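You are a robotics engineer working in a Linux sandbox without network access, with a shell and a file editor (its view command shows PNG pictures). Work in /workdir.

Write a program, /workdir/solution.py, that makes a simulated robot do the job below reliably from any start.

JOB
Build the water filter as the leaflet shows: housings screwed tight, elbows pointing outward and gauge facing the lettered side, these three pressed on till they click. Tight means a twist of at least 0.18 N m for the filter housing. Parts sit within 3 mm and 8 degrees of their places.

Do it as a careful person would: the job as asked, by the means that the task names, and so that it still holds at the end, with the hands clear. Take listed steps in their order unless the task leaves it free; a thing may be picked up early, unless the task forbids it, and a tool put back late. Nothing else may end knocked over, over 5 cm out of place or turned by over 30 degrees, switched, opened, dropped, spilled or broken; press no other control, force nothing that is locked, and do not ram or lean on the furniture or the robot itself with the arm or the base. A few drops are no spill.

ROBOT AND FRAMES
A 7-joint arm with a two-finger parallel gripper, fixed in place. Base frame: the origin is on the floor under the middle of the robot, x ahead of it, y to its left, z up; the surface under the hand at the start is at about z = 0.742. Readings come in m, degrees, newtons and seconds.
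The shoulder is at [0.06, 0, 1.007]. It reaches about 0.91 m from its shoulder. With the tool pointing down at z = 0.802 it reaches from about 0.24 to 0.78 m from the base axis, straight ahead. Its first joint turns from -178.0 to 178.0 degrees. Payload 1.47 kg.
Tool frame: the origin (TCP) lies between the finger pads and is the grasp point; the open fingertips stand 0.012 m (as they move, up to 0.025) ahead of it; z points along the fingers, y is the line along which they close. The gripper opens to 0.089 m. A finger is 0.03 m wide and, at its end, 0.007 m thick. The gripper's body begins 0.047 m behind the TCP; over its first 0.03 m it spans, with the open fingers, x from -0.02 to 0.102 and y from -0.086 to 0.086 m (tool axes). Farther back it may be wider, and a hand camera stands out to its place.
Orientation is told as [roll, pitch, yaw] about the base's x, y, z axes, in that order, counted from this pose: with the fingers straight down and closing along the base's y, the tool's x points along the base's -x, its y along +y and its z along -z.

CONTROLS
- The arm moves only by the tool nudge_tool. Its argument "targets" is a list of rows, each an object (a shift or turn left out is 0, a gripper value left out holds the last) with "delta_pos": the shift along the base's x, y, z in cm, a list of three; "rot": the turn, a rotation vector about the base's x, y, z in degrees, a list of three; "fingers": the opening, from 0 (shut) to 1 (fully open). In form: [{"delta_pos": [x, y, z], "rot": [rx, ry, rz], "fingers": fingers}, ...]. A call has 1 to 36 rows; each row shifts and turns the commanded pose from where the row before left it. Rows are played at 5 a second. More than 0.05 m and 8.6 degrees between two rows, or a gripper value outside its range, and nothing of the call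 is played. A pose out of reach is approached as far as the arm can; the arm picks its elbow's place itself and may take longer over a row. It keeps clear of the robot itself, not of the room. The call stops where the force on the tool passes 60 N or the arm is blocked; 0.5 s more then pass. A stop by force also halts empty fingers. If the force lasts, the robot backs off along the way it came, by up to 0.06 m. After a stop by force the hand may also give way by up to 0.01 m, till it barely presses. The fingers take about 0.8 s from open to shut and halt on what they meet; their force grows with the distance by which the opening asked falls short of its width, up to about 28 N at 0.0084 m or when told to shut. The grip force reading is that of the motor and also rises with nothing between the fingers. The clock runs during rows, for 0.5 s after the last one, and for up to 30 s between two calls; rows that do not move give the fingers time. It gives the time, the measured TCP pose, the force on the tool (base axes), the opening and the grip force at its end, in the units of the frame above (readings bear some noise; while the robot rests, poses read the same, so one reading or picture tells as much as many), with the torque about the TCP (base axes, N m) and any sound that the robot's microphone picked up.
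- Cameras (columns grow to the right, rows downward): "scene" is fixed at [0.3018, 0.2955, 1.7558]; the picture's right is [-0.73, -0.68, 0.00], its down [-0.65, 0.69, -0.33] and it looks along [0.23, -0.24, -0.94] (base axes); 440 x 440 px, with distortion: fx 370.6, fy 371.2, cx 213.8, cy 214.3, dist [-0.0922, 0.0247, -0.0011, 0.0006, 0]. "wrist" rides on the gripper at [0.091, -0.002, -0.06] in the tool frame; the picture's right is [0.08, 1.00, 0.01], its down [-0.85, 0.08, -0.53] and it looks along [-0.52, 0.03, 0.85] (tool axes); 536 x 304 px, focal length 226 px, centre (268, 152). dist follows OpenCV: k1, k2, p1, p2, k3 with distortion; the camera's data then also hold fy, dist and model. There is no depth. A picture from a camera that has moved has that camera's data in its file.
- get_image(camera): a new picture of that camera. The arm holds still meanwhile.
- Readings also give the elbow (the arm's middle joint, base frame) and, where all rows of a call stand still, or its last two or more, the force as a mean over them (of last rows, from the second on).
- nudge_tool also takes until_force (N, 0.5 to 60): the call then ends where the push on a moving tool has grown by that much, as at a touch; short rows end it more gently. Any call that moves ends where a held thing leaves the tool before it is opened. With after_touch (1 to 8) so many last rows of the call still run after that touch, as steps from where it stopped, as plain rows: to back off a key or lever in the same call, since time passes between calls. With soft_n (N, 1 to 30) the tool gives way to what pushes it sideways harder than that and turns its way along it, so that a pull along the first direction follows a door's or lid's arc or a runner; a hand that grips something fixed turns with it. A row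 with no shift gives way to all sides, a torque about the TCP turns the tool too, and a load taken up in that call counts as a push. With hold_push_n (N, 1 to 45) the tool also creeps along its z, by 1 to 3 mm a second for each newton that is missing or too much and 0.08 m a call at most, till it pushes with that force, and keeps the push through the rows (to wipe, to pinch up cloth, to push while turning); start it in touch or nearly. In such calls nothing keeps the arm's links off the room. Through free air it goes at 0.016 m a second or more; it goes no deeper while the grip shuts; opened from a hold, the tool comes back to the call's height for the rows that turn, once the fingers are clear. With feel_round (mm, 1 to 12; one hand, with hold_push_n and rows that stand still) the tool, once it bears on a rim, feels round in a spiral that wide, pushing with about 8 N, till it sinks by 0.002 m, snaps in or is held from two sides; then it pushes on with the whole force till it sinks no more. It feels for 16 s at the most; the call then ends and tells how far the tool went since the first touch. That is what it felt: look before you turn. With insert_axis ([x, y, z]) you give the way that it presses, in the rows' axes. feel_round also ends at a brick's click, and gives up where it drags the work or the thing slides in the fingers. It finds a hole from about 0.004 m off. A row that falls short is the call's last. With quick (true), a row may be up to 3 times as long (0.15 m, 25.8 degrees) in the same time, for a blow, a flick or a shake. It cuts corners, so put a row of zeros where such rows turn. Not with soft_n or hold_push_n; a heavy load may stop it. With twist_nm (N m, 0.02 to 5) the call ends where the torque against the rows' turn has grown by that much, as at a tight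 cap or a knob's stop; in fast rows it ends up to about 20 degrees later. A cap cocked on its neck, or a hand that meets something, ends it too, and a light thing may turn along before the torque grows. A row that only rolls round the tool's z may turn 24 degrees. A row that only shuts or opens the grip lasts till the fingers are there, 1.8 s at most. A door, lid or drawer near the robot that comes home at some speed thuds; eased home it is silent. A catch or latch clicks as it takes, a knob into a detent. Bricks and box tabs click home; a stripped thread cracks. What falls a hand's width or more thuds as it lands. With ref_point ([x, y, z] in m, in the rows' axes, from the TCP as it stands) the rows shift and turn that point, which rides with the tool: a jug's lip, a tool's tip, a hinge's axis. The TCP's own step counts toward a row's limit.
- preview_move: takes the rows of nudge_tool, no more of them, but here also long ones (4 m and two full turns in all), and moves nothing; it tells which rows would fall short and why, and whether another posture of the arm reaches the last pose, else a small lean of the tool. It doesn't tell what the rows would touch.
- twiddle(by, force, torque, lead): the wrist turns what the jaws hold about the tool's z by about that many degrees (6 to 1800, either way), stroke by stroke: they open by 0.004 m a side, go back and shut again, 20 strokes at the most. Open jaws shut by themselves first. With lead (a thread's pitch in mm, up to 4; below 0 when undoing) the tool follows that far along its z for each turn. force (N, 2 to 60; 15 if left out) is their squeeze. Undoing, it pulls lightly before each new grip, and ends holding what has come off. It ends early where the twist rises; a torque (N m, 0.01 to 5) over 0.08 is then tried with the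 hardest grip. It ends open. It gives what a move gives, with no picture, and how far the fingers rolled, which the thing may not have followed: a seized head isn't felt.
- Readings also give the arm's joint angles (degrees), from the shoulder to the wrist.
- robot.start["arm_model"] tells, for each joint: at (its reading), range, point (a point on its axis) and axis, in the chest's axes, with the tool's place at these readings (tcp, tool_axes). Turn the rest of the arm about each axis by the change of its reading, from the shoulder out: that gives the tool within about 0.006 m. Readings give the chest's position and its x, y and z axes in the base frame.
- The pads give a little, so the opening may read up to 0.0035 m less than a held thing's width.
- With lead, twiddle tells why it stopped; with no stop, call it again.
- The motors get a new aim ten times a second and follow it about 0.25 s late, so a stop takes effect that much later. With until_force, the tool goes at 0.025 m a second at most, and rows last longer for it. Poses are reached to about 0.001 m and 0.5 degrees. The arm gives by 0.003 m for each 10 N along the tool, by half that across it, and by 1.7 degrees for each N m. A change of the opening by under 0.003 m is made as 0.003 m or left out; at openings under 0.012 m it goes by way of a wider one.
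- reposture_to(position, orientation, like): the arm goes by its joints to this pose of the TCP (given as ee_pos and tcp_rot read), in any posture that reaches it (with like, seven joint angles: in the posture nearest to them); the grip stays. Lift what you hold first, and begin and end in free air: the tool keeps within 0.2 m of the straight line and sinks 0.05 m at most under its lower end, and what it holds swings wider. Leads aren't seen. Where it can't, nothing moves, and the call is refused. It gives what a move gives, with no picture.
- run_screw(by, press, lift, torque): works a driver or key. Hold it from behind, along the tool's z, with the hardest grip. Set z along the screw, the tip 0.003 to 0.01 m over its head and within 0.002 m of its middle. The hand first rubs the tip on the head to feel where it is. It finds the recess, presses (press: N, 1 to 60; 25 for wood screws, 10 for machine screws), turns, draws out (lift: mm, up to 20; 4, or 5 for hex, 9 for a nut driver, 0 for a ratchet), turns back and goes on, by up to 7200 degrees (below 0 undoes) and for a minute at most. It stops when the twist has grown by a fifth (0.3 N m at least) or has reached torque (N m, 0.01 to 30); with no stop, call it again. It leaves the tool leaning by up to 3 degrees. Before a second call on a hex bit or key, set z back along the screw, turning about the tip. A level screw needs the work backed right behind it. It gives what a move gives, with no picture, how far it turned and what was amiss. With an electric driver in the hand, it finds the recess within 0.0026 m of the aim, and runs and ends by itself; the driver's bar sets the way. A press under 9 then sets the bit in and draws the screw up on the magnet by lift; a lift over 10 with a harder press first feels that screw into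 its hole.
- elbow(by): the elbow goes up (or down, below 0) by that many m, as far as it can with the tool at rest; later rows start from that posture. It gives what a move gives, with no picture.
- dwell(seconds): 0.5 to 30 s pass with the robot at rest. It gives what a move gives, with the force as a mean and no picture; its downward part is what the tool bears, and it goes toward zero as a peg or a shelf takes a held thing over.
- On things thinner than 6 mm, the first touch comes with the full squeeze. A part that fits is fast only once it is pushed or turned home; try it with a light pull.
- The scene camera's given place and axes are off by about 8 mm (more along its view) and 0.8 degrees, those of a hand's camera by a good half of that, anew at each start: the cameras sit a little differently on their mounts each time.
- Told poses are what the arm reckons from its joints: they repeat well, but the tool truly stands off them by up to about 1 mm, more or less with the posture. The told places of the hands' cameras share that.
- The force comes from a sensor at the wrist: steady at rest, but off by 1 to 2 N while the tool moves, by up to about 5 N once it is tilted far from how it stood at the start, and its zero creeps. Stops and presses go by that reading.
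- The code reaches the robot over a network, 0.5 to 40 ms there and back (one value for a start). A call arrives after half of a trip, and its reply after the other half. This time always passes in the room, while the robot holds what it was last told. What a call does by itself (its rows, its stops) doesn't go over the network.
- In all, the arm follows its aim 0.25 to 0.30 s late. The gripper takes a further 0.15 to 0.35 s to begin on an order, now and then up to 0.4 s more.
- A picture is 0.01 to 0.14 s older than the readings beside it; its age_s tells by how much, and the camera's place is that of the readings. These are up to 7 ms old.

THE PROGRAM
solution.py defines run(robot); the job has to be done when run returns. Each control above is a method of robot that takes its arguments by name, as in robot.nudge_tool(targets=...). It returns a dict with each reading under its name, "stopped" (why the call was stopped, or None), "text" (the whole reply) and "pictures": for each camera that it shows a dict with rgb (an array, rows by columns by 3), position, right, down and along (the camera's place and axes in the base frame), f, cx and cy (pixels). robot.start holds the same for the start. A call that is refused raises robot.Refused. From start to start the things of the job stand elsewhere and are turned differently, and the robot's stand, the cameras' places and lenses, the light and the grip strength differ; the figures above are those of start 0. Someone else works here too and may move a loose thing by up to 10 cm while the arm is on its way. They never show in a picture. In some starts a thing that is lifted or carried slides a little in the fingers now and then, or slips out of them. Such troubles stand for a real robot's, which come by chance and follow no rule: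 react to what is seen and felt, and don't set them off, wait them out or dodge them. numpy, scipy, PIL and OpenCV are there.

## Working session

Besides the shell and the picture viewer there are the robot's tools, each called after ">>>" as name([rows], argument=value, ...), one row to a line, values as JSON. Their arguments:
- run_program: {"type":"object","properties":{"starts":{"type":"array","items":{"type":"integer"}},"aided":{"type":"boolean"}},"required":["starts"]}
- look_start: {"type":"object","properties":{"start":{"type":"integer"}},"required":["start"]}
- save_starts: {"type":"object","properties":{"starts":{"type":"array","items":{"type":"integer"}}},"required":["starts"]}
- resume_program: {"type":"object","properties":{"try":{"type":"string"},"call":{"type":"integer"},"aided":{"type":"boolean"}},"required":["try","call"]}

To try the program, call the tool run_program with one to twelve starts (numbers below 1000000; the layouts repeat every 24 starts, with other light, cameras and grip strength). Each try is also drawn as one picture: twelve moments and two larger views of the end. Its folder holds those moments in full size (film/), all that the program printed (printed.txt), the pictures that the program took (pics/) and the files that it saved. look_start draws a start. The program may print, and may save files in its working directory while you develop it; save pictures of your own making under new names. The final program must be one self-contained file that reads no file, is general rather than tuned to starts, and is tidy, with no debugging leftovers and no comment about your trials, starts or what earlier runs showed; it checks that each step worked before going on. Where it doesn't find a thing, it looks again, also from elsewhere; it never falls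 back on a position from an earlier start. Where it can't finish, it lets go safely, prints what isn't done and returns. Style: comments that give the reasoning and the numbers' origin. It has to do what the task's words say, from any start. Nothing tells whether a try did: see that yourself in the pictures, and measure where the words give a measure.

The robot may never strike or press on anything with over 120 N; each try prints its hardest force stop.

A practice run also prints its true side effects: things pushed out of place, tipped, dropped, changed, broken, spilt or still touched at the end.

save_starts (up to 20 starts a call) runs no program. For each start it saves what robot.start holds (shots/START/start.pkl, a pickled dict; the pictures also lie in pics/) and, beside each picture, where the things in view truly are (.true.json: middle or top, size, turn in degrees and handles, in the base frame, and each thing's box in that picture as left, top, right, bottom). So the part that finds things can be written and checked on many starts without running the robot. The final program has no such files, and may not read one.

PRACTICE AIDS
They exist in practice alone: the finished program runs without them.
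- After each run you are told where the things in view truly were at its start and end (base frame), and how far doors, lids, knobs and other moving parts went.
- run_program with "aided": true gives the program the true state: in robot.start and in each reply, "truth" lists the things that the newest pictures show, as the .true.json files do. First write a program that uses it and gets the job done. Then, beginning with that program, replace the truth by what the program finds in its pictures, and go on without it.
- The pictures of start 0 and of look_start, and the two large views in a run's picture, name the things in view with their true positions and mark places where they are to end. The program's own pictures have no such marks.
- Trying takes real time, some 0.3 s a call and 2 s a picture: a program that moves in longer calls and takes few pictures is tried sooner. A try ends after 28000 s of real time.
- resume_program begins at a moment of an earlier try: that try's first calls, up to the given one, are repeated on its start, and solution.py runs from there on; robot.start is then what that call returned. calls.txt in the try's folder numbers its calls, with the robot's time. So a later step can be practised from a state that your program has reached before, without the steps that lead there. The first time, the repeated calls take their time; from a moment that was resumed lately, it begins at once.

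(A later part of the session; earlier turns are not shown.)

>>> run_program(starts=[36,37,38,39,40,41,42,43,44,45,46,47], aided=true)

```text
start 36: the program ran to its end; ended at 1187 s after 628 calls; force stops 0; side effects: none; picture: runs/036_start36/film.png
truly, at the start (base frame, m): filter head middle [0.531, -0.042, 0.774], turned -86.0 degrees; seat washer middle [0.409, 0.357, 0.752], turned 51.0 degrees; end cap middle [0.462, 0.357, 0.755], turned -39.0 degrees; sediment cartridge middle [0.535, 0.269, 0.796], turned -19.0 degrees; seat washer middle [0.393, 0.284, 0.752], turned -25.0 degrees; end cap middle [0.474, 0.252, 0.755], turned 45.0 degrees; carbon cartridge middle [0.572, 0.335, 0.796], turned 108.0 degrees; seat washer middle [0.381, 0.218, 0.752], turned 152.0 degrees; end cap middle [0.482, 0.176, 0.755], turned -127.0 degrees; softener cartridge middle [0.532, 0.185, 0.796], turned 41.0 degrees; inlet elbow middle [0.46, -0.456, 0.765], turned -63.0 degrees; outlet elbow middle [0.444, -0.292, 0.765], turned -160.0 degrees; filter housing middle [0.608, -0.301, 0.818], turned 110.0 degrees; pressure gauge middle [0.485, -0.385, 0.778], turned 19.0 degrees; filter housing middle [0.59, -0.389, 0.818], turned 27.0 degrees; filter housing middle [0.626, -0.454, 0.818], turned -141.0 degrees
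truly, at the end (base frame, m): filter head middle [0.53, -0.042, 0.774], turned -86.0 degrees; sediment cartridge middle [0.544, 0.049, 0.835], turned -44.0 degrees; carbon cartridge middle [0.55, -0.04, 0.835], turned 52.0 degrees; softener cartridge middle [0.555, -0.13, 0.835], turned -23.0 degrees; inlet elbow middle [0.48, 0.091, 0.795], turned -87.0 degrees; outlet elbow middle [0.497, -0.179, 0.795], turned -88.0 degrees; filter housing middle [0.543, 0.049, 0.847], turned -165.0 degrees; pressure gauge middle [0.489, -0.089, 0.808], turned -86.0 degrees; filter housing middle [0.549, -0.041, 0.847], turned 102.0 degrees; filter housing middle [0.555, -0.13, 0.847], turned -36.0 degrees; parts tray middle [0.503, 0.267, 0.75], turned -92.0 degrees
Trying again: the seat washer is no longer where it was.
The filter is built.

start 37: the program ran to its end; ended at 1258 s after 665 calls; force stops 0; side effects: none; picture: runs/036_start37/film.png
truly, at the start (base frame, m): filter head middle [0.6, -0.093, 0.775], turned -90.0 degrees; seat washer middle [0.523, 0.331, 0.755], turned 9.0 degrees; end cap middle [0.625, 0.3, 0.757], turned -92.0 degrees; sediment cartridge middle [0.677, 0.146, 0.796], turned -13.0 degrees; seat washer middle [0.509, 0.235, 0.755], turned 121.0 degrees; end cap middle [0.59, 0.239, 0.757], turned 48.0 degrees; carbon cartridge middle [0.705, 0.256, 0.796], turned 127.0 degrees; seat washer middle [0.496, 0.14, 0.755], turned -137.0 degrees; end cap middle [0.6, 0.161, 0.757], turned 179.0 degrees; softener cartridge middle [0.702, 0.197, 0.796], turned -93.0 degrees; inlet elbow middle [0.421, -0.485, 0.767], turned 108.0 degrees; outlet elbow middle [0.442, -0.326, 0.767], turned 56.0 degrees; filter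 housing middle [0.59, -0.311, 0.816], turned 67.0 degrees; pressure gauge middle [0.499, -0.412, 0.779], turned 118.0 degrees; filter housing middle [0.588, -0.407, 0.816], turned -164.0 degrees; filter housing middle [0.598, -0.479, 0.816], turned -10.0 degrees
truly, at the end (base frame, m): filter head middle [0.6, -0.093, 0.775], turned -90.0 degrees; end cap middle [0.618, -0.009, 0.877], turned -118.0 degrees; sediment cartridge middle [0.617, -0.009, 0.832], turned -19.0 degrees; end cap middle [0.619, -0.093, 0.877], turned 12.0 degrees; carbon cartridge middle [0.618, -0.093, 0.832], turned 111.0 degrees; end cap middle [0.619, -0.176, 0.877], turned 103.0 degrees; softener cartridge middle [0.618, -0.176, 0.832], turned -138.0 degrees; inlet elbow middle [0.56, 0.033, 0.794], turned -90.0 degrees; outlet elbow middle [0.562, -0.219, 0.794], turned -90.0 degrees; filter housing middle [0.617, -0.009, 0.843], turned 58.0 degrees; pressure gauge middle [0.559, -0.135, 0.806], turned -90.0 degrees; filter housing middle [0.617, -0.093, 0.843], turned -121.0 degrees; filter housing middle [0.618, -0.176, 0.843], turned 31.0 degrees; parts tray middle [0.646, 0.196, 0.754], turned -93.0 degrees
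Trying again: the filter housing has slid in the fingers.
The filter is built.

start 38: the program ran to its end; ended at 1266 s after 664 calls; force stops 0; side effects: none; picture: runs/036_start38/film.png
truly, at the start (base frame, m): filter head middle [0.552, -0.077, 0.772], turned -74.0 degrees; seat washer middle [0.44, 0.321, 0.752], turned 142.0 degrees; end cap middle [0.503, 0.326, 0.754], turned -111.0 degrees; sediment cartridge middle [0.613, 0.219, 0.793], turned 116.0 degrees; seat washer middle [0.416, 0.233, 0.752], turned 86.0 degrees; end cap middle [0.498, 0.242, 0.754], turned -168.0 degrees; carbon cartridge middle [0.622, 0.311, 0.793], turned -28.0 degrees; seat washer middle [0.413, 0.141, 0.752], turned 140.0 degrees; end cap middle [0.494, 0.141, 0.754], turned 24.0 degrees; softener cartridge middle [0.609, 0.165, 0.793], turned 33.0 degrees; inlet elbow middle [0.443, -0.323, 0.764], turned -168.0 degrees; outlet elbow middle [0.446, -0.456, 0.764], turned -9.0 degrees; filter housing middle [0.583, -0.283, 0.813], turned -40.0 degrees; pressure gauge middle [0.526, -0.377, 0.776], turned -132.0 degrees; filter housing middle [0.621, -0.36, 0.813], turned -119.0 degrees; filter housing middle [0.656, -0.434, 0.813], turned -113.0 degrees
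truly, at the end (base frame, m): filter head middle [0.551, -0.077, 0.772], turned -74.0 degrees; sediment cartridge middle [0.545, 0.008, 0.829], turned 113.0 degrees; carbon cartridge middle [0.569, -0.072, 0.829], turned -62.0 degrees; softener cartridge middle [0.593, -0.153, 0.829], turned -28.0 degrees; inlet elbow middle [0.478, 0.033, 0.791], turned -73.0 degrees; outlet elbow middle [0.55, -0.21, 0.791], turned -76.0 degrees; filter housing middle [0.545, 0.008, 0.84], turned -19.0 degrees; pressure gauge middle [0.524, -0.129, 0.803], turned -74.0 degrees; filter housing middle [0.568, -0.072, 0.84], turned -88.0 degrees; filter housing middle [0.592, -0.153, 0.84], turned -84.0 degrees; parts tray middle [0.55, 0.232, 0.75], turned -90.0 degrees
Trying again: the filter housing has slid in the fingers.
The filter is built.

start 39: the program ran to its end; ended at 1093 s after 571 calls; force stops 0; side effects: none; picture: runs/036_start39/film.png
truly, at the start (base frame, m): filter head middle [0.599, 0.113, 0.78], turned -87.0 degrees; seat washer middle [0.406, 0.529, 0.758], turned 179.0 degrees; end cap middle [0.484, 0.527, 0.761], turned -3.0 degrees; sediment cartridge middle [0.582, 0.425, 0.804], turned 21.0 degrees; seat washer middle [0.395, 0.419, 0.758], turned 157.0 degrees; end cap middle [0.49, 0.419, 0.761], turned 31.0 degrees; carbon cartridge middle [0.595, 0.501, 0.804], turned 39.0 degrees; seat washer middle [0.414, 0.339, 0.758], turned -21.0 degrees; end cap middle [0.53, 0.346, 0.761], turned 51.0 degrees; softener cartridge middle [0.595, 0.375, 0.804], turned -88.0 degrees; inlet elbow middle [0.479, -0.29, 0.772], turned 135.0 degrees; outlet elbow middle [0.452, -0.121, 0.772], turned -120.0 degrees; filter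 housing middle [0.622, -0.117, 0.826], turned -178.0 degrees; pressure gauge middle [0.506, -0.215, 0.785], turned 8.0 degrees; filter housing middle [0.632, -0.213, 0.826], turned 102.0 degrees; filter housing middle [0.639, -0.31, 0.826], turned 130.0 degrees
truly, at the end (base frame, m): filter head middle [0.6, 0.113, 0.78], turned -87.0 degrees; sediment cartridge middle [0.615, 0.205, 0.843], turned -15.0 degrees; carbon cartridge middle [0.62, 0.114, 0.843], turned -8.0 degrees; softener cartridge middle [0.624, 0.022, 0.843], turned 176.0 degrees; inlet elbow middle [0.55, 0.249, 0.802], turned -87.0 degrees; outlet elbow middle [0.564, -0.028, 0.802], turned -88.0 degrees; filter housing middle [0.614, 0.205, 0.856], turned 135.0 degrees; pressure gauge middle [0.557, 0.064, 0.815], turned -87.0 degrees; filter housing middle [0.619, 0.113, 0.856], turned 66.0 degrees; filter housing middle [0.624, 0.022, 0.856], turned 13.0 degrees; parts tray middle [0.577, -0.209, 0.757], turned -90.0 degrees
The filter is built.

start 40: the program ran to its end; ended at 1124 s after 589 calls; force stops 0; side effects: none; picture: runs/036_start40/film.png
truly, at the start (base frame, m): filter head middle [0.6, 0.125, 0.765], turned -91.0 degrees; seat washer middle [0.452, 0.467, 0.746], turned -44.0 degrees; end cap middle [0.539, 0.498, 0.748], turned -166.0 degrees; sediment cartridge middle [0.643, 0.51, 0.786], turned -145.0 degrees; seat washer middle [0.472, 0.418, 0.746], turned -76.0 degrees; end cap middle [0.547, 0.423, 0.748], turned 66.0 degrees; carbon cartridge middle [0.637, 0.437, 0.786], turned 0.0 degrees; seat washer middle [0.477, 0.346, 0.746], turned -13.0 degrees; end cap middle [0.568, 0.316, 0.748], turned -16.0 degrees; softener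 cartridge middle [0.675, 0.34, 0.786], turned -12.0 degrees; inlet elbow middle [0.477, -0.279, 0.758], turned -87.0 degrees; outlet elbow middle [0.484, -0.135, 0.758], turned 163.0 degrees; filter housing middle [0.657, -0.127, 0.805], turned 142.0 degrees; pressure gauge middle [0.533, -0.177, 0.769], turned 73.0 degrees; filter housing middle [0.626, -0.202, 0.805], turned -165.0 degrees; filter housing middle [0.656, -0.266, 0.805], turned -113.0 degrees
truly, at the end (base frame, m): filter head middle [0.602, 0.124, 0.765], turned -90.0 degrees; sediment cartridge middle [0.619, 0.205, 0.82], turned 174.0 degrees; carbon cartridge middle [0.619, 0.124, 0.82], turned -41.0 degrees; softener cartridge middle [0.619, 0.044, 0.821], turned -42.0 degrees; inlet elbow middle [0.565, 0.246, 0.784], turned -90.0 degrees; outlet elbow middle [0.563, 0.003, 0.784], turned -91.0 degrees; filter housing middle [0.619, 0.205, 0.831], turned 163.0 degrees; pressure gauge middle [0.562, 0.084, 0.796], turned -90.0 degrees; filter housing middle [0.618, 0.124, 0.831], turned -73.0 degrees; filter housing middle [0.618, 0.043, 0.831], turned -82.0 degrees; parts tray middle [0.583, -0.202, 0.744], turned -92.0 degrees
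Trying again: the seat washer is no longer where it was.
The filter is built.

start 41: the program ran to its end; ended at 1610 s after 839 calls; force stops 0; side effects: none; picture: runs/036_start41/film.png
truly, at the start (base frame, m): filter head middle [0.518, 0.013, 0.767], turned -90.0 degrees; seat washer middle [0.305, 0.368, 0.745], turned -166.0 degrees; end cap middle [0.413, 0.383, 0.747], turned 66.0 degrees; sediment cartridge middle [0.536, 0.279, 0.79], turned 80.0 degrees; seat washer middle [0.338, 0.284, 0.745], turned 58.0 degrees; end cap middle [0.446, 0.32, 0.747], turned -22.0 degrees; carbon cartridge middle [0.502, 0.439, 0.79], turned -58.0 degrees; seat washer middle [0.36, 0.231, 0.745], turned 143.0 degrees; end cap middle [0.441, 0.265, 0.747], turned -42.0 degrees; softener cartridge middle [0.499, 0.35, 0.79], turned 80.0 degrees; inlet elbow middle [0.374, -0.261, 0.758], turned -170.0 degrees; outlet elbow middle [0.412, -0.37, 0.758], turned 67.0 degrees; filter housing middle [0.575, -0.206, 0.812], turned -30.0 degrees; pressure gauge middle [0.456, -0.305, 0.771], turned 45.0 degrees; filter housing middle [0.553, -0.308, 0.812], turned 91.0 degrees; filter housing middle [0.571, -0.383, 0.812], turned -80.0 degrees
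truly, at the end (base frame, m): filter head middle [0.519, 0.014, 0.767], turned -90.0 degrees; sediment cartridge middle [0.539, 0.104, 0.829], turned 51.0 degrees; carbon cartridge middle [0.538, 0.013, 0.829], turned -99.0 degrees; softener cartridge middle [0.538, -0.077, 0.829], turned -29.0 degrees; inlet elbow middle [0.477, 0.151, 0.788], turned -90.0 degrees; outlet elbow middle [0.58, -0.349, 0.758], turned 0.0 degrees; filter housing middle [0.538, 0.105, 0.842], turned 16.0 degrees; pressure gauge middle [0.456, -0.305, 0.771], turned 45.0 degrees; filter housing middle [0.538, 0.013, 0.842], turned -173.0 degrees; filter housing middle [0.537, -0.078, 0.842], turned -85.0 degrees; parts tray middle [0.51, -0.304, 0.743], turned -84.0 degrees; water filter leaflet middle [0.802, -0.158, 0.869], turned -81.0 degrees
Trying again: the fingers met something at the outlet elbow.
Trying again: the fingers met something at the outlet elbow.
Trying again: the fingers met something at the outlet elbow.
Trying again: the fingers met something at the outlet elbow.
Trying again: the fingers met something at the outlet elbow.
Trying again: the fingers met something at the outlet elbow.
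Trying again: the fingers met something at the outlet elbow.
Trying again: the fingers met something at the outlet elbow.
Not done: the fingers met something at the outlet elbow. Still to mount: outlet elbow, pressure gauge.

start 42: the program ran to its end; ended at 1416 s after 723 calls; force stops 0; side effects: none; picture: runs/036_start42/film.png
truly, at the start (base frame, m): filter head middle [0.527, -0.03, 0.778], turned -93.0 degrees; seat washer middle [0.447, 0.366, 0.758], turned -41.0 degrees; end cap middle [0.545, 0.367, 0.76], turned -46.0 degrees; sediment cartridge middle [0.58, 0.282, 0.8], turned -160.0 degrees; seat washer middle [0.438, 0.294, 0.758], turned 0.0 degrees; end cap middle [0.514, 0.304, 0.76], turned -177.0 degrees; carbon cartridge middle [0.626, 0.353, 0.8], turned 20.0 degrees; seat washer middle [0.433, 0.216, 0.758], turned 98.0 degrees; end cap middle [0.516, 0.204, 0.76], turned 135.0 degrees; softener cartridge middle [0.571, 0.19, 0.8], turned 48.0 degrees; inlet elbow middle [0.385, -0.264, 0.77], turned -127.0 degrees; outlet elbow middle [0.346, -0.382, 0.77], turned -70.0 degrees; filter housing middle [0.526, -0.285, 0.821], turned 170.0 degrees; pressure gauge middle [0.435, -0.345, 0.783], turned -101.0 degrees; filter housing middle [0.489, -0.353, 0.821], turned -31.0 degrees; filter housing middle [0.513, -0.446, 0.821], turned -34.0 degrees
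truly, at the end (base frame, m): filter head middle [0.527, -0.03, 0.778], turned -92.0 degrees; sediment cartridge middle [0.549, 0.055, 0.837], turned 168.0 degrees; carbon cartridge middle [0.546, -0.031, 0.837], turned 48.0 degrees; softener cartridge middle [0.542, -0.117, 0.837], turned -3.0 degrees; inlet elbow middle [0.493, 0.101, 0.798], turned -93.0 degrees; outlet elbow middle [0.482, -0.158, 0.798], turned -95.0 degrees; filter housing middle [0.549, 0.055, 0.849], turned 84.0 degrees; pressure gauge middle [0.483, -0.072, 0.811], turned -92.0 degrees; filter housing middle [0.545, -0.031, 0.849], turned -105.0 degrees; filter housing middle [0.542, -0.117, 0.849], turned 162.0 degrees; parts tray middle [0.541, 0.286, 0.756], turned -100.0 degrees
Trying again: a part slipped out of the fingers.
The filter is built.

start 43: the program ran to its end; ended at 1054 s after 574 calls; force stops 0; side effects: none; picture: runs/036_start43/film.png
truly, at the start (base frame, m): filter head middle [0.554, -0.043, 0.776], turned -91.0 degrees; seat washer middle [0.448, 0.35, 0.754], turned 25.0 degrees; end cap middle [0.511, 0.328, 0.756], turned 118.0 degrees; sediment cartridge middle [0.622, 0.239, 0.799], turned 85.0 degrees; seat washer middle [0.444, 0.242, 0.754], turned -104.0 degrees; end cap middle [0.53, 0.241, 0.756], turned -154.0 degrees; carbon cartridge middle [0.621, 0.177, 0.799], turned 7.0 degrees; seat washer middle [0.444, 0.184, 0.754], turned 12.0 degrees; end cap middle [0.501, 0.202, 0.756], turned 40.0 degrees; softener cartridge middle [0.599, 0.31, 0.799], turned -67.0 degrees; inlet elbow middle [0.396, -0.408, 0.767], turned 150.0 degrees; outlet elbow middle [0.37, -0.309, 0.767], turned 99.0 degrees; filter housing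 middle [0.555, -0.279, 0.821], turned 91.0 degrees; pressure gauge middle [0.473, -0.354, 0.78], turned -19.0 degrees; filter housing middle [0.549, -0.367, 0.821], turned -88.0 degrees; filter housing middle [0.528, -0.441, 0.821], turned 162.0 degrees
truly, at the end (base frame, m): filter head middle [0.554, -0.043, 0.776], turned -91.0 degrees; sediment cartridge middle [0.574, 0.049, 0.839], turned 74.0 degrees; end cap middle [0.574, -0.043, 0.888], turned -174.0 degrees; carbon cartridge middle [0.573, -0.043, 0.839], turned -63.0 degrees; end cap middle [0.573, -0.135, 0.888], turned -11.0 degrees; softener cartridge middle [0.573, -0.135, 0.839], turned -168.0 degrees; inlet elbow middle [0.512, 0.096, 0.797], turned -91.0 degrees; outlet elbow middle [0.51, -0.181, 0.797], turned -90.0 degrees; filter housing middle [0.574, 0.049, 0.851], turned -131.0 degrees; pressure gauge middle [0.508, -0.088, 0.811], turned -91.0 degrees; filter housing middle [0.573, -0.043, 0.851], turned 80.0 degrees; filter housing middle [0.572, -0.135, 0.851], turned 160.0 degrees; parts tray middle [0.551, 0.257, 0.752], turned -90.0 degrees
The filter is built.

start 44: the program ran to its end; ended at 1361 s after 685 calls; force stops 1, the hardest at 68 N; side effects: none; picture: runs/036_start44/film.png
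truly, at the start (base frame, m): filter head middle [0.567, -0.085, 0.773], turned -105.0 degrees; seat washer middle [0.499, 0.317, 0.753], turned 51.0 degrees; end cap middle [0.571, 0.327, 0.755], turned 123.0 degrees; sediment cartridge middle [0.647, 0.146, 0.796], turned -14.0 degrees; seat washer middle [0.497, 0.232, 0.753], turned -20.0 degrees; end cap middle [0.562, 0.253, 0.755], turned 177.0 degrees; carbon cartridge middle [0.656, 0.314, 0.796], turned -49.0 degrees; seat washer middle [0.491, 0.174, 0.753], turned 59.0 degrees; end cap middle [0.566, 0.168, 0.755], turned 0.0 degrees; softener cartridge middle [0.646, 0.248, 0.796], turned -96.0 degrees; inlet elbow middle [0.396, -0.345, 0.765], turned -113.0 degrees; outlet elbow middle [0.395, -0.439, 0.765], turned -110.0 degrees; filter housing middle [0.569, -0.334, 0.817], turned 20.0 degrees; pressure gauge middle [0.444, -0.391, 0.778], turned -88.0 degrees; filter housing middle [0.554, -0.412, 0.817], turned 105.0 degrees; filter housing middle [0.577, -0.49, 0.817], turned -67.0 degrees
truly, at the end (base frame, m): filter head middle [0.567, -0.063, 0.773], turned -106.0 degrees; sediment cartridge middle [0.609, 0.015, 0.833], turned -40.0 degrees; carbon cartridge middle [0.585, -0.069, 0.833], turned -95.0 degrees; end cap middle [0.561, -0.153, 0.88], turned -90.0 degrees; softener cartridge middle [0.561, -0.152, 0.833], turned -161.0 degrees; inlet elbow middle [0.564, 0.074, 0.794], turned -106.0 degrees; outlet elbow middle [0.492, -0.179, 0.794], turned -106.0 degrees; filter housing middle [0.608, 0.015, 0.845], turned -62.0 degrees; pressure gauge middle [0.514, -0.094, 0.806], turned -106.0 degrees; filter housing middle [0.584, -0.068, 0.845], turned -2.0 degrees; filter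 housing middle [0.561, -0.152, 0.845], turned -147.0 degrees
Trying again: the inlet elbow has slid in the fingers.
Trying again: a move was stopped (stopped in row 20: the force on the tool passed its limit at 68 N (the readings are from after the stop); the commanded pose is now the measured one).
Trying again: the filter head is not to be seen.
The filter is built.

start 45: the program ran to its end; ended at 1233 s after 658 calls; force stops 0; side effects: none; picture: runs/036_start45/film.png
truly, at the start (base frame, m): filter head middle [0.459, 0.021, 0.768], turned -88.0 degrees; seat washer middle [0.435, 0.404, 0.749], turned -65.0 degrees; end cap middle [0.51, 0.393, 0.751], turned 135.0 degrees; sediment cartridge middle [0.602, 0.379, 0.789], turned -106.0 degrees; seat washer middle [0.394, 0.327, 0.749], turned 23.0 degrees; end cap middle [0.476, 0.326, 0.751], turned -150.0 degrees; carbon cartridge middle [0.579, 0.217, 0.789], turned 103.0 degrees; seat washer middle [0.424, 0.253, 0.749], turned -89.0 degrees; end cap middle [0.487, 0.273, 0.751], turned 160.0 degrees; softener cartridge middle [0.557, 0.309, 0.789], turned 72.0 degrees; inlet elbow middle [0.398, -0.212, 0.76], turned -175.0 degrees; outlet elbow middle [0.378, -0.314, 0.76], turned -120.0 degrees; filter housing middle [0.529, -0.18, 0.808], turned -100.0 degrees; pressure gauge middle [0.463, -0.256, 0.772], turned 12.0 degrees; filter housing middle [0.532, -0.255, 0.808], turned 176.0 degrees; filter housing middle [0.525, -0.327, 0.808], turned 92.0 degrees
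truly, at the end (base frame, m): filter head middle [0.457, 0.021, 0.768], turned -88.0 degrees; sediment cartridge middle [0.471, 0.103, 0.823], turned -113.0 degrees; carbon cartridge middle [0.475, 0.022, 0.823], turned 85.0 degrees; softener cartridge middle [0.478, -0.059, 0.823], turned 15.0 degrees; inlet elbow middle [0.415, 0.142, 0.787], turned -87.0 degrees; outlet elbow middle [0.424, -0.103, 0.787], turned -88.0 degrees; filter housing middle [0.471, 0.103, 0.834], turned 180.0 degrees; pressure gauge middle [0.419, -0.021, 0.799], turned -88.0 degrees; filter housing middle [0.474, 0.022, 0.834], turned 113.0 degrees; filter housing middle [0.477, -0.059, 0.834], turned -110.0 degrees; parts tray middle [0.488, -0.264, 0.747], turned -89.0 degrees
Trying again: the filter housing has slid in the fingers.
The filter is built.

start 46: the program ran to its end; ended at 1226 s after 651 calls; force stops 0; side effects: none; picture: runs/036_start46/film.png
truly, at the start (base frame, m): filter head middle [0.625, 0.039, 0.776], turned -83.0 degrees; seat washer middle [0.403, 0.429, 0.754], turned -133.0 degrees; end cap middle [0.478, 0.443, 0.756], turned -63.0 degrees; sediment cartridge middle [0.582, 0.474, 0.799], turned 158.0 degrees; seat washer middle [0.441, 0.334, 0.754], turned 69.0 degrees; end cap middle [0.495, 0.351, 0.756], turned 22.0 degrees; carbon cartridge middle [0.591, 0.375, 0.799], turned -14.0 degrees; seat washer middle [0.423, 0.237, 0.754], turned 166.0 degrees; end cap middle [0.535, 0.266, 0.756], turned 153.0 degrees; softener cartridge middle [0.602, 0.29, 0.799], turned -170.0 degrees; inlet elbow middle [0.517, -0.218, 0.767], turned 26.0 degrees; outlet elbow middle [0.524, -0.363, 0.767], turned 49.0 degrees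; filter housing middle [0.687, -0.162, 0.82], turned 121.0 degrees; pressure gauge middle [0.57, -0.289, 0.78], turned -98.0 degrees; filter housing middle [0.676, -0.279, 0.82], turned -70.0 degrees; filter housing middle [0.683, -0.377, 0.82], turned -129.0 degrees
truly, at the end (base frame, m): filter head middle [0.624, 0.039, 0.776], turned -83.0 degrees; sediment cartridge middle [0.633, 0.131, 0.838], turned 126.0 degrees; carbon cartridge middle [0.644, 0.041, 0.838], turned -57.0 degrees; softener cartridge middle [0.655, -0.049, 0.838], turned 118.0 degrees; inlet elbow middle [0.567, 0.17, 0.797], turned -83.0 degrees; outlet elbow middle [0.598, -0.102, 0.797], turned -85.0 degrees; filter housing middle [0.633, 0.131, 0.85], turned 4.0 degrees; pressure gauge middle [0.586, -0.011, 0.81], turned -83.0 degrees; filter housing middle [0.643, 0.041, 0.85], turned -176.0 degrees; filter housing middle [0.654, -0.049, 0.85], turned -166.0 degrees; parts tray middle [0.621, -0.274, 0.752], turned -87.0 degrees
Trying again: the end cap is no longer where it was.
The filter is built.

start 47: the program ran to its end; ended at 1183 s after 615 calls; force stops 0; side effects: none; picture: runs/036_start47/film.png
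truly, at the start (base frame, m): filter head middle [0.636, -0.003, 0.758], turned -97.0 degrees; seat washer middle [0.461, 0.371, 0.739], turned 132.0 degrees; end cap middle [0.544, 0.399, 0.741], turned -149.0 degrees; sediment cartridge middle [0.645, 0.385, 0.779], turned 111.0 degrees; seat washer middle [0.483, 0.319, 0.739], turned 178.0 degrees; end cap middle [0.565, 0.297, 0.741], turned -43.0 degrees; carbon cartridge middle [0.631, 0.334, 0.779], turned 98.0 degrees; seat washer middle [0.471, 0.219, 0.739], turned -7.0 degrees; end cap middle [0.565, 0.251, 0.741], turned -62.0 degrees; softener cartridge middle [0.643, 0.216, 0.779], turned -30.0 degrees; inlet elbow middle [0.539, -0.453, 0.751], turned 124.0 degrees; outlet elbow middle [0.518, -0.28, 0.751], turned -144.0 degrees; filter housing middle [0.682, -0.263, 0.799], turned 130.0 degrees; pressure gauge middle [0.576, -0.364, 0.763], turned -108.0 degrees; filter housing middle [0.704, -0.344, 0.799], turned -133.0 degrees; filter housing middle [0.707, -0.434, 0.799], turned -58.0 degrees
truly, at the end (base frame, m): filter head middle [0.637, -0.003, 0.758], turned -97.0 degrees; sediment cartridge middle [0.665, 0.077, 0.815], turned 74.0 degrees; carbon cartridge middle [0.654, -0.005, 0.815], turned 20.0 degrees; softener cartridge middle [0.644, -0.087, 0.815], turned -56.0 degrees; inlet elbow middle [0.614, 0.126, 0.778], turned -97.0 degrees; outlet elbow middle [0.582, -0.122, 0.778], turned -98.0 degrees; filter housing middle [0.664, 0.077, 0.826], turned 43.0 degrees; pressure gauge middle [0.591, -0.039, 0.79], turned -98.0 degrees; filter housing middle [0.654, -0.005, 0.826], turned 121.0 degrees; filter housing middle [0.643, -0.087, 0.826], turned -47.0 degrees
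The filter is built.
```

```bash
cd /workdir; cat dev/rec; dev/rec 036_start41 | cut -c1-220 | head -90
```

```text
#!/usr/bin/env python
# compact story of the steps that had trouble: rec RUN [name] [maxlines]
import sys,re
T=open(f'/workdir/runs/{sys.argv[1]}/log.txt').read().split('\n> ')[1:]
for t in T:
    L=t.split('\n')
    if not ('!!' in t or 'INJECT' in t) or (len(sys.argv)>2 and sys.argv[2] not in L[0]): continue
    out=[]
    for l in L[1:]:
        if m:=re.match(r'   (loose|seat) (v\d+) [a-z ]*([\d.]+)( height \S+)?.*?(tilt \S+)?$',l): out.append(f"{m[1]} {m[2]} {m[3]}{m[4] or ''} {(m[5] or '')[5:]}")
        elif m:=re.match(r'   found ([a-z ]*) (\[\[.*\]\]) cpu \d+ (.*)',l): out.append('found '+m[1][:3]+' '+'/'.join(str(x[0]) for x in eval(m[2]) if x)+' '+str([int(x) for x in eval(m[3])[0]]).replace(' ',''))
        elif m:=re.match(r'   grip heading (\S+) tilt (\S+)',l): out.append(f'grip {m[1]},{m[2]}')
        elif m:=re.match(r'  (park|make_room|drag_clear|put_on|press_on).*call (\d+)',l): out.append(f'{m[1]}@{m[2]}')
        elif m:=re.match(r'  !! (\S+) (v\d+) call (\d+) score (\S+) (.*)',l): out.append(f"!!{m[1]} {m[2]}@{m[3]} {m[4]} {m[5][-22:]}\n  ")
        elif 'leant' in l: out.append('LEANT')
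        elif 'INJECT' in l: out.append('INJ')
    print(L[0][11:],'\n  ','\n'.join('; '.join(out).split('\n')[:int(sys.argv[3]) if len(sys.argv)>3 else 5]))
outlet elbow (call 517) 
   loose v84 0.84 0/0.0; grip 67,0; park@525; loose v86 0.91 0/0.0; grip -89,-8; !!take v86@538 0.91 ng at the outlet elbow
  ; found out 0.51/0.94 [575,-349,741,0]; loose v97 1.00 0/0.0; loose v98 0.90 0/0.0; grip -90,-8; !!take v98@575 0.90 ng at the outlet elbow
  ; found out 0.55/0.93 [575,-349,741,0]; loose v109 1.00 0/0.0; loose v110 0.92 0/0.0; grip -89,-8; !!take v110@612 0.92 ng at the outlet elbow
  ; found out 0.57/0.93 [575,-349,741,0]; loose v121 1.00 0/0.0; loose v122 0.90 0/0.0; grip -90,-8; !!take v122@649 0.90 ng at the outlet elbow
  ; found out 0.54/0.93 [575,-349,741,0]; loose v133 1.00 0/0.0; loose v134 0.91 0/0.0; grip -90,-8; !!take v134@687 0.91 ng at the outlet elbow
```

```bash
cd /workdir && dev/rec 036_start44 | cut -c1-260 | head -70
```

```text
inlet elbow (call 497) 
   loose v83 0.99 0/0.0; grip 156,-8; put_on@505; !!check_load v85@509 0.89 as slid in the fingers
  ; park@510; !!pass_over v93@539 0.79  now the measured one)
  ; !!take_stock v101@560 0.58 head is not to be seen
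  ; found inl 0.59/0.96/0.51/0.94 [571,240,748,0]; loose v112 1.00 0/0.0; loose v113 0.97 0/0.0; grip 10,-8; put_on@602; seat v116 0.90 height 1.5 0/0.0; press_on@612
```

```bash
cd /workdir && awk '/^> mount_part outlet/{f=1} f' runs/036_start41/log.txt | cut -c1-250 | head -50; dev/calls 036_start41 530 539 300
```

```text
> mount_part outlet elbow (call 517)
  fetch outlet elbow (call 517)
  approach outlet elbow (call 517)
    # 518 t955.5 nud 3  [0.4746, 0.1462, 0.8453] [0.0, 0.2, -0.4] F [0.11, 0.01, 0.27] T [0.02, 0.07, -0.02] w 0.036 0.1 q3,7 -2.9 -160.5  Q [22, 5, -3, 133, 0, 42, -160] E [0.13, 0.03, 1.29]
  pass_over  (call 518)
    # 519 t961.5 nud 27  [0.4098, -0.3747, 0.8516] [0.1, -0.1, -112.9] F [0.2, -0.49, 0.25] T [0.04, 0.02, -0.02] w 0.036 0.0 q3,7 -32.1 -123.4  Q [-17, 19, -32, 116, 13, 48, -123] E [0.18, -0.07, 1.27]
    # 520 t963.1 nud 5  [0.4093, -0.3749, 0.8142] [-0.3, 0.0, -112.9] F [0.3, -0.26, 0.0] T [0.05, 0.05, -0.02] w 0.036 0.0 q3,7 -29.9 -125.5  Q [-18, 23, -30, 117, 16, 44, -126] E [0.2, -0.07, 1.26]
   loose v84 outlet elbow 0.84 moved [-0.1  0.1  0.1]  ERR [-0.   0.2  0.6 -0.4] tilt 0/0.0
  take outlet elbow (call 521)
   grip heading 67 tilt 0 w 21.7 tips [ 0.   0.  12.9]
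    # 522 t964.3 nud 3  [0.4099, -0.3739, 0.8141] [-0.3, 0.0, -113.4] F [0.2, -0.08, 0.18] T [0.06, 0.09, -0.03] w 0.036 0.0 q3,7 -30.0 -125.0  Q [-18, 23, -30, 117, 16, 44, -125] E [0.2, -0.07, 1.26]
    # 523 t967.2 nud 12 {'until_force': 3.5} [0.4098, -0.3741, 0.7778] [-0.3, 0.0, -113.4] F [0.0, -0.1, 0.3] T [0.03, 0.03, -0.02] w 0.036 0.0 q3,7 -28.9 -127.9  Q [-19, 28, -29, 118, 21, 40, -128] E [0.22, -0.08, 1.24]
    # 524 t968.8 nud 3  [0.4103, -0.374, 0.778] [0.0, 0.2, -113.3] F [0.26, -0.11, 0.6] T [0.06, 0.06, -0.01] w 0.0221 28.2 q3,7 -28.8 -128.3  Q [-19, 28, -29, 118, 21, 39, -128] E [0.22, -0.08, 1.25]
   load v85 outlet elbow 0.81 slid [-0.3  0.  -0. ]  ERR [ 0.4  0.9  0.6 -0.3] tilt 0/0.2
  park outlet elbow (call 525)
  pass_over outlet elbow (call 525)
    # 526 t976.1 nud 15  [0.575, -0.3495, 0.8019] [0.4, 0.3, -179.8] F [0.37, -0.15, 0.2] T [0.07, 0.09, -0.02] w 0.0221 28.9 q3,7 -35.2 -51.3  Q [-8, 46, -35, 87, 30, 56, -51] E [0.29, -0.06, 1.18]
    # 527 t977.2 elb 0 {'by': 0.3} [0.5741, -0.3505, 0.802] [0.1, 0.3, -179.9] F [0.2, 0.0, 0.4] T [0.03, 0.06, -0.01] w 0.0221 27.5 q3,7 -18.0 -43.2 ['out of reach, approached as far as the arm can: row 1'] Q [-20, 41, -18, 88, 15, 53, -43] E [0.27,
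    # 528 t978.5 nud 4  [0.576, -0.3502, 0.803] [-0.2, -0.1, -179.9] F [0.43, -0.28, 0.19] T [0.05, 0.09, -0.03] w 0.0221 28.2 q3,7 -18.0 -43.0  Q [-20, 42, -18, 87, 15, 54, -43] E [0.27, -0.1, 1.19]
    # 529 t983.1 nud 27 {'until_force': 3.5} [0.5758, -0.3494, 0.7782] [-0.2, -0.1, -179.9] F [-0.1, -0.1, 0.9] T [0.07, 0.06, -0.01] w 0.0221 27.3 q3,7 -17.3 -43.4 ["stopped in row 21: the force on the tool changed by as much as was asked; the comma
  let_go outlet elbow (call 529)
    # 530 t984.7 nud 3  [0.5758, -0.3494, 0.7781] [-0.2, -0.1, -179.9] F [0.09, -0.2, 0.53] T [0.04, 0.08, -0.02] w 0.032 0.0 q3,7 -17.3 -43.4  Q [-21, 44, -17, 87, 16, 51, -43] E [0.28, -0.1, 1.18]
    # 531 t986.2 nud 5  [0.5758, -0.3498, 0.8141] [-0.2, -0.1, -179.9] F [0.23, -0.14, 0.51] T [0.06, 0.1, -0.03] w 0.032 0.0 q3,7 -18.0 -42.7  Q [-20, 41, -18, 87, 14, 55, -43] E [0.27, -0.1, 1.2]
  approach outlet elbow (call 531)
    # 532 t987.8 nud 3  [0.5758, -0.3498, 0.8141] [-0.2, -0.1, 179.6] F [0.25, -0.28, 0.44] T [0.09, 0.06, -0.03] w 0.0461 0.0 q3,7 -18.0 -42.2  Q [-20, 41, -18, 87, 14, 55, -42] E [0.27, -0.1, 1.2]
  pass_over  (call 532)
    # 533 t991.8 nud 17  [0.5858, -0.3439, 0.8245] [0.5, -6.7, 91.6] F [4.28, 12.49, 1.14] T [-0.91, 0.28, 0.64] w 0.0461 0.0 q3,7 -30.1 38.5  Q [-15, 47, -30, 77, 29, 68, 38] E [0.29, -0.09, 1.17]
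    # 534 t992.7 elb 0 {'by': 0.3} [0.5857, -0.3438, 0.8247] [0.6, -6.8, 91.6] F [4.0, 12.2, 0.4] T [-0.87, 0.36, 0.64] w 0.0461 0.0 q3,7 -24.5 40.8 ['out of reach, approached as far as the arm can: row 1'] Q [-18, 46, -24, 77, 24, 67, 41] E [0.28, -
    # 535 t994.1 nud 4  [0.588, -0.346, 0.8208] [-0.6, -5.0, 91.3] F [5.82, 25.12, 8.87] T [-2.81, 0.36, 1.02] w 0.0461 0.0 q3,7 -24.8 41.0  Q [-17, 45, -25, 80, 24, 63, 41] E [0.28, -0.09, 1.18]
   loose v86 outlet elbow 0.91 moved [0.2 1.3 0.1]  ERR [0.3 0.3 0.5 0.6] tilt 0/0.0
  take outlet elbow (call 536)
   grip heading -89 tilt -8 w 32.1 tips [ 5.2  0.  14.9]
    # 537 t995.3 nud 3  [0.5875, -0.3459, 0.8212] [-1.0, -5.3, 91.8] F [7.69, 35.59, 16.25] T [-4.44, 0.37, 1.36] w 0.0461 0.0 q3,7 -24.4 40.1  Q [-18, 45, -24, 80, 25, 63, 40] E [0.28, -0.09, 1.18]
    # 538 t996.4 nud 15 {'until_force': 3.5} [0.5882, -0.3475, 0.8189] [-0.8, -3.5, 91.8] F [0.9, 0.2, -0.2] T [0.05, 0.12, -0.01] w 0.0461 0.0 q3,7 -25.3 40.7 ["stopped in row 3: the force on the tool changed by as much as was asked; the commanded p
  !! take v86 call 538 score 0.91 the fingers met something at the outlet elbow
  recover outlet elbow (call 538)
  withdraw  (call 538)
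    # 539 t997.7 nud 4  [0.5881, -0.3468, 0.8198] [-1.1, -4.6, 91.5] F [-0.44, 2.68, 1.6] T [-0.3, 0.02, -0.04] w 0.0461 0.1 q3,7 -24.9 40.5  Q [-17, 45, -25, 80, 24, 62, 40] E [0.28, -0.09, 1.18]
  go_home  (call 539)
    # 540 t1001.9 nud 18  [0.5872, -0.3466, 1.0007] [-1.1, -4.8, 91.6] F [-0.18, 3.0, -0.55] T [-0.12, 0.03, -0.02] w 0.0461 0.1 q3,7 -26.4 45.5  Q [-20, 38, -26, 60, 20, 87, 46] E [0.26, -0.1, 1.21]
    # 541 t1006.0 nud 18  [0.4507, -0.0009, 1.0607] [-1.2, -5.1, 125.0] F [0.19, 0.33, 0.4] T [0.02, 0.08, -0.02] w 0.0461 0.0 q3,7 -10.1 53.7  Q [9, -16, -10, 117, 2, 80, 54] E [0.03, -0.01, 1.3]
    # 542 t1008.8 nud 11  [0.4512, -0.0009, 1.061] [0.1, -0.2, -179.7] F [0.04, -0.12, 0.5] T [0.05, 0.04, -0.02] w 0.0461 0.1 q3,7 -12.8 3.2  Q [15, -17, -13, 119, -4, 78, 3] E [0.03, -0.02, 1.3]
  overview  (call 542)
  views_from  (call 542)
    # 543 t1010.9 nud 3  [0.4512, -0.0009, 1.061] [0.1, -0.2, -179.7] F [0.08, -0.07, 0.53] T [0.05, 0.03, -0.02] w 0.0 21.9 q3,7 -12.7 3.2  Q [15, -17, -13, 119, -4, 78, 3] E [0.03, -0.02, 1.3]
    # 544 t1014.5 nud 15  [0.3551, -0.2743, 1.0393] [0.0, 28.0, -180.0] F [-0.45, 0.4, 0.36] T [-0.06, -0.01, -0.07] w 0.0 21.8 q3,7 -46.8 -31.2  Q [4, -45, -47, 140, -17, 52, -31] E [-0.12, -0.05, 1.24]
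    # 546 t1017.2 nud 11  [0.3547, -0.0815, 1.0397] [0.0, 28.0, 180.0] F [-0.56, 1.01, 0.29] T [-0.05, -0.01, -0.07] w 0.0 21.8 q3,7 -17.2 -6.7  Q [1, -62, -17, 158, -12, 55, -7] E [-0.17, -0.02, 1.19]
    # 548 t1020.0 nud 11  [0.3545, 0.1126, 1.0393] [0.0, 28.0, -180.0] F [-0.48, 1.04, 0.32] T [-0.05, -0.05, -0.07] w 0.0 21.7 q3,7 13.4 21.0  Q [12, -57, 13, 156, 2, 53, 21] E [-0.15, -0.03, 1.21]
    # 550 t1022.8 nud 11  [0.3563, 0.3053, 1.0409] [0.0, 28.0, -180.0] F [-0.29, 0.91, 0.28] T [-0.04, -0.05, -0.07] w 0.0 22.2 q3,7 42.3 46.4  Q [6, -33, 42, 135, 2, 50, 46] E [-0.07, 0.02, 1.27]
    # 552 t1025.5 nud 11  [0.5364, 0.3042, 1.0408] [0.0, 28.0, -180.0] F [-0.09, 0.65, 0.34] T [-0.09, -0.01, -0.08] w 0.0 21.8 q3,7 48.8 51.6  Q [-11, 1, 49, 112, -24, 47, 52] E [0.11, 0.03, 1.3]
530 3  [.5758 -.3494 .7781] [-.2 -.1 -179.9] F [.09 -.2 .53] T [.04 .08 -.02] w .032 .0 -43.4  Q [-21 44 -17 87 16 51 -43] E [.28 -.1 1.18]
531 5  [.5758 -.3498 .8141] [-.2 -.1 -179.9] F [.23 -.14 .51] T [.06 .1 -.03] w .032 .0 -42.7  Q [-20 41 -18 87 14 55 -43] E [.27 -.1 1.2]
532 3  [.5758 -.3498 .8141] [-.2 -.1 179.6] F [.25 -.28 .44] T [.09 .06 -.03] w .0461 .0 -42.2  Q [-20 41 -18 87 14 55 -42] E [.27 -.1 1.2]
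533 17  [.5858 -.3439 .8245] [.5 -6.7 91.6] F [4.28 12.49 1.14] T [-.91 .28 .64] w .0461 .0 38.5  Q [-15 47 -30 77 29 68 38] E [.29 -.09 1.17]
534 t992.7 elb 0 by: .3 [.5857 -.3438 .8247] [.6 -6.8 91.6] F [4.0 12.2 .4] T [-.87 .36 .64] w .0461 .0 4.8 [out of reach approached as far as the arm can: row 1] Q [-18 46 -24 77 24 67 41] E [.28 -.1 1.18]
535 4  [.588 -.346 .8208] [-.6 -5.0 91.3] F [5.82 25.12 8.87] T [-2.81 .36 1.02] w .0461 .0 41.0  Q [-17 45 -25 80 24 63 41] E [.28 -.09 1.18]
537 3  [.5875 -.3459 .8212] [-1.0 -5.3 91.8] F [7.69 35.59 16.25] T [-4.44 .37 1.36] w .0461 .0 4.1  Q [-18 45 -24 80 25 63 40] E [.28 -.09 1.18]
538 15 until_force: 3.5 [.5882 -.3475 .8189] [-.8 -3.5 91.8] F [.9 .2 -.2] T [.05 .12 -.01] w .0461 .0 4.7 ["stopped in row 3: the force on the tool changed by as much as was asked; the commanded pose now lies on the rows line as far along as the tool got"] Q [-16 44 -25 81 24 61 41] E [.28 -.09 1.1
539 4  [.5881 -.3468 .8198] [-1.1 -4.6 91.5] F [-.44 2.68 1.6] T [-.3 .02 -.04] w .0461 .1 4.5  Q [-17 45 -25 80 24 62 40] E [.28 -.09 1.18]
```

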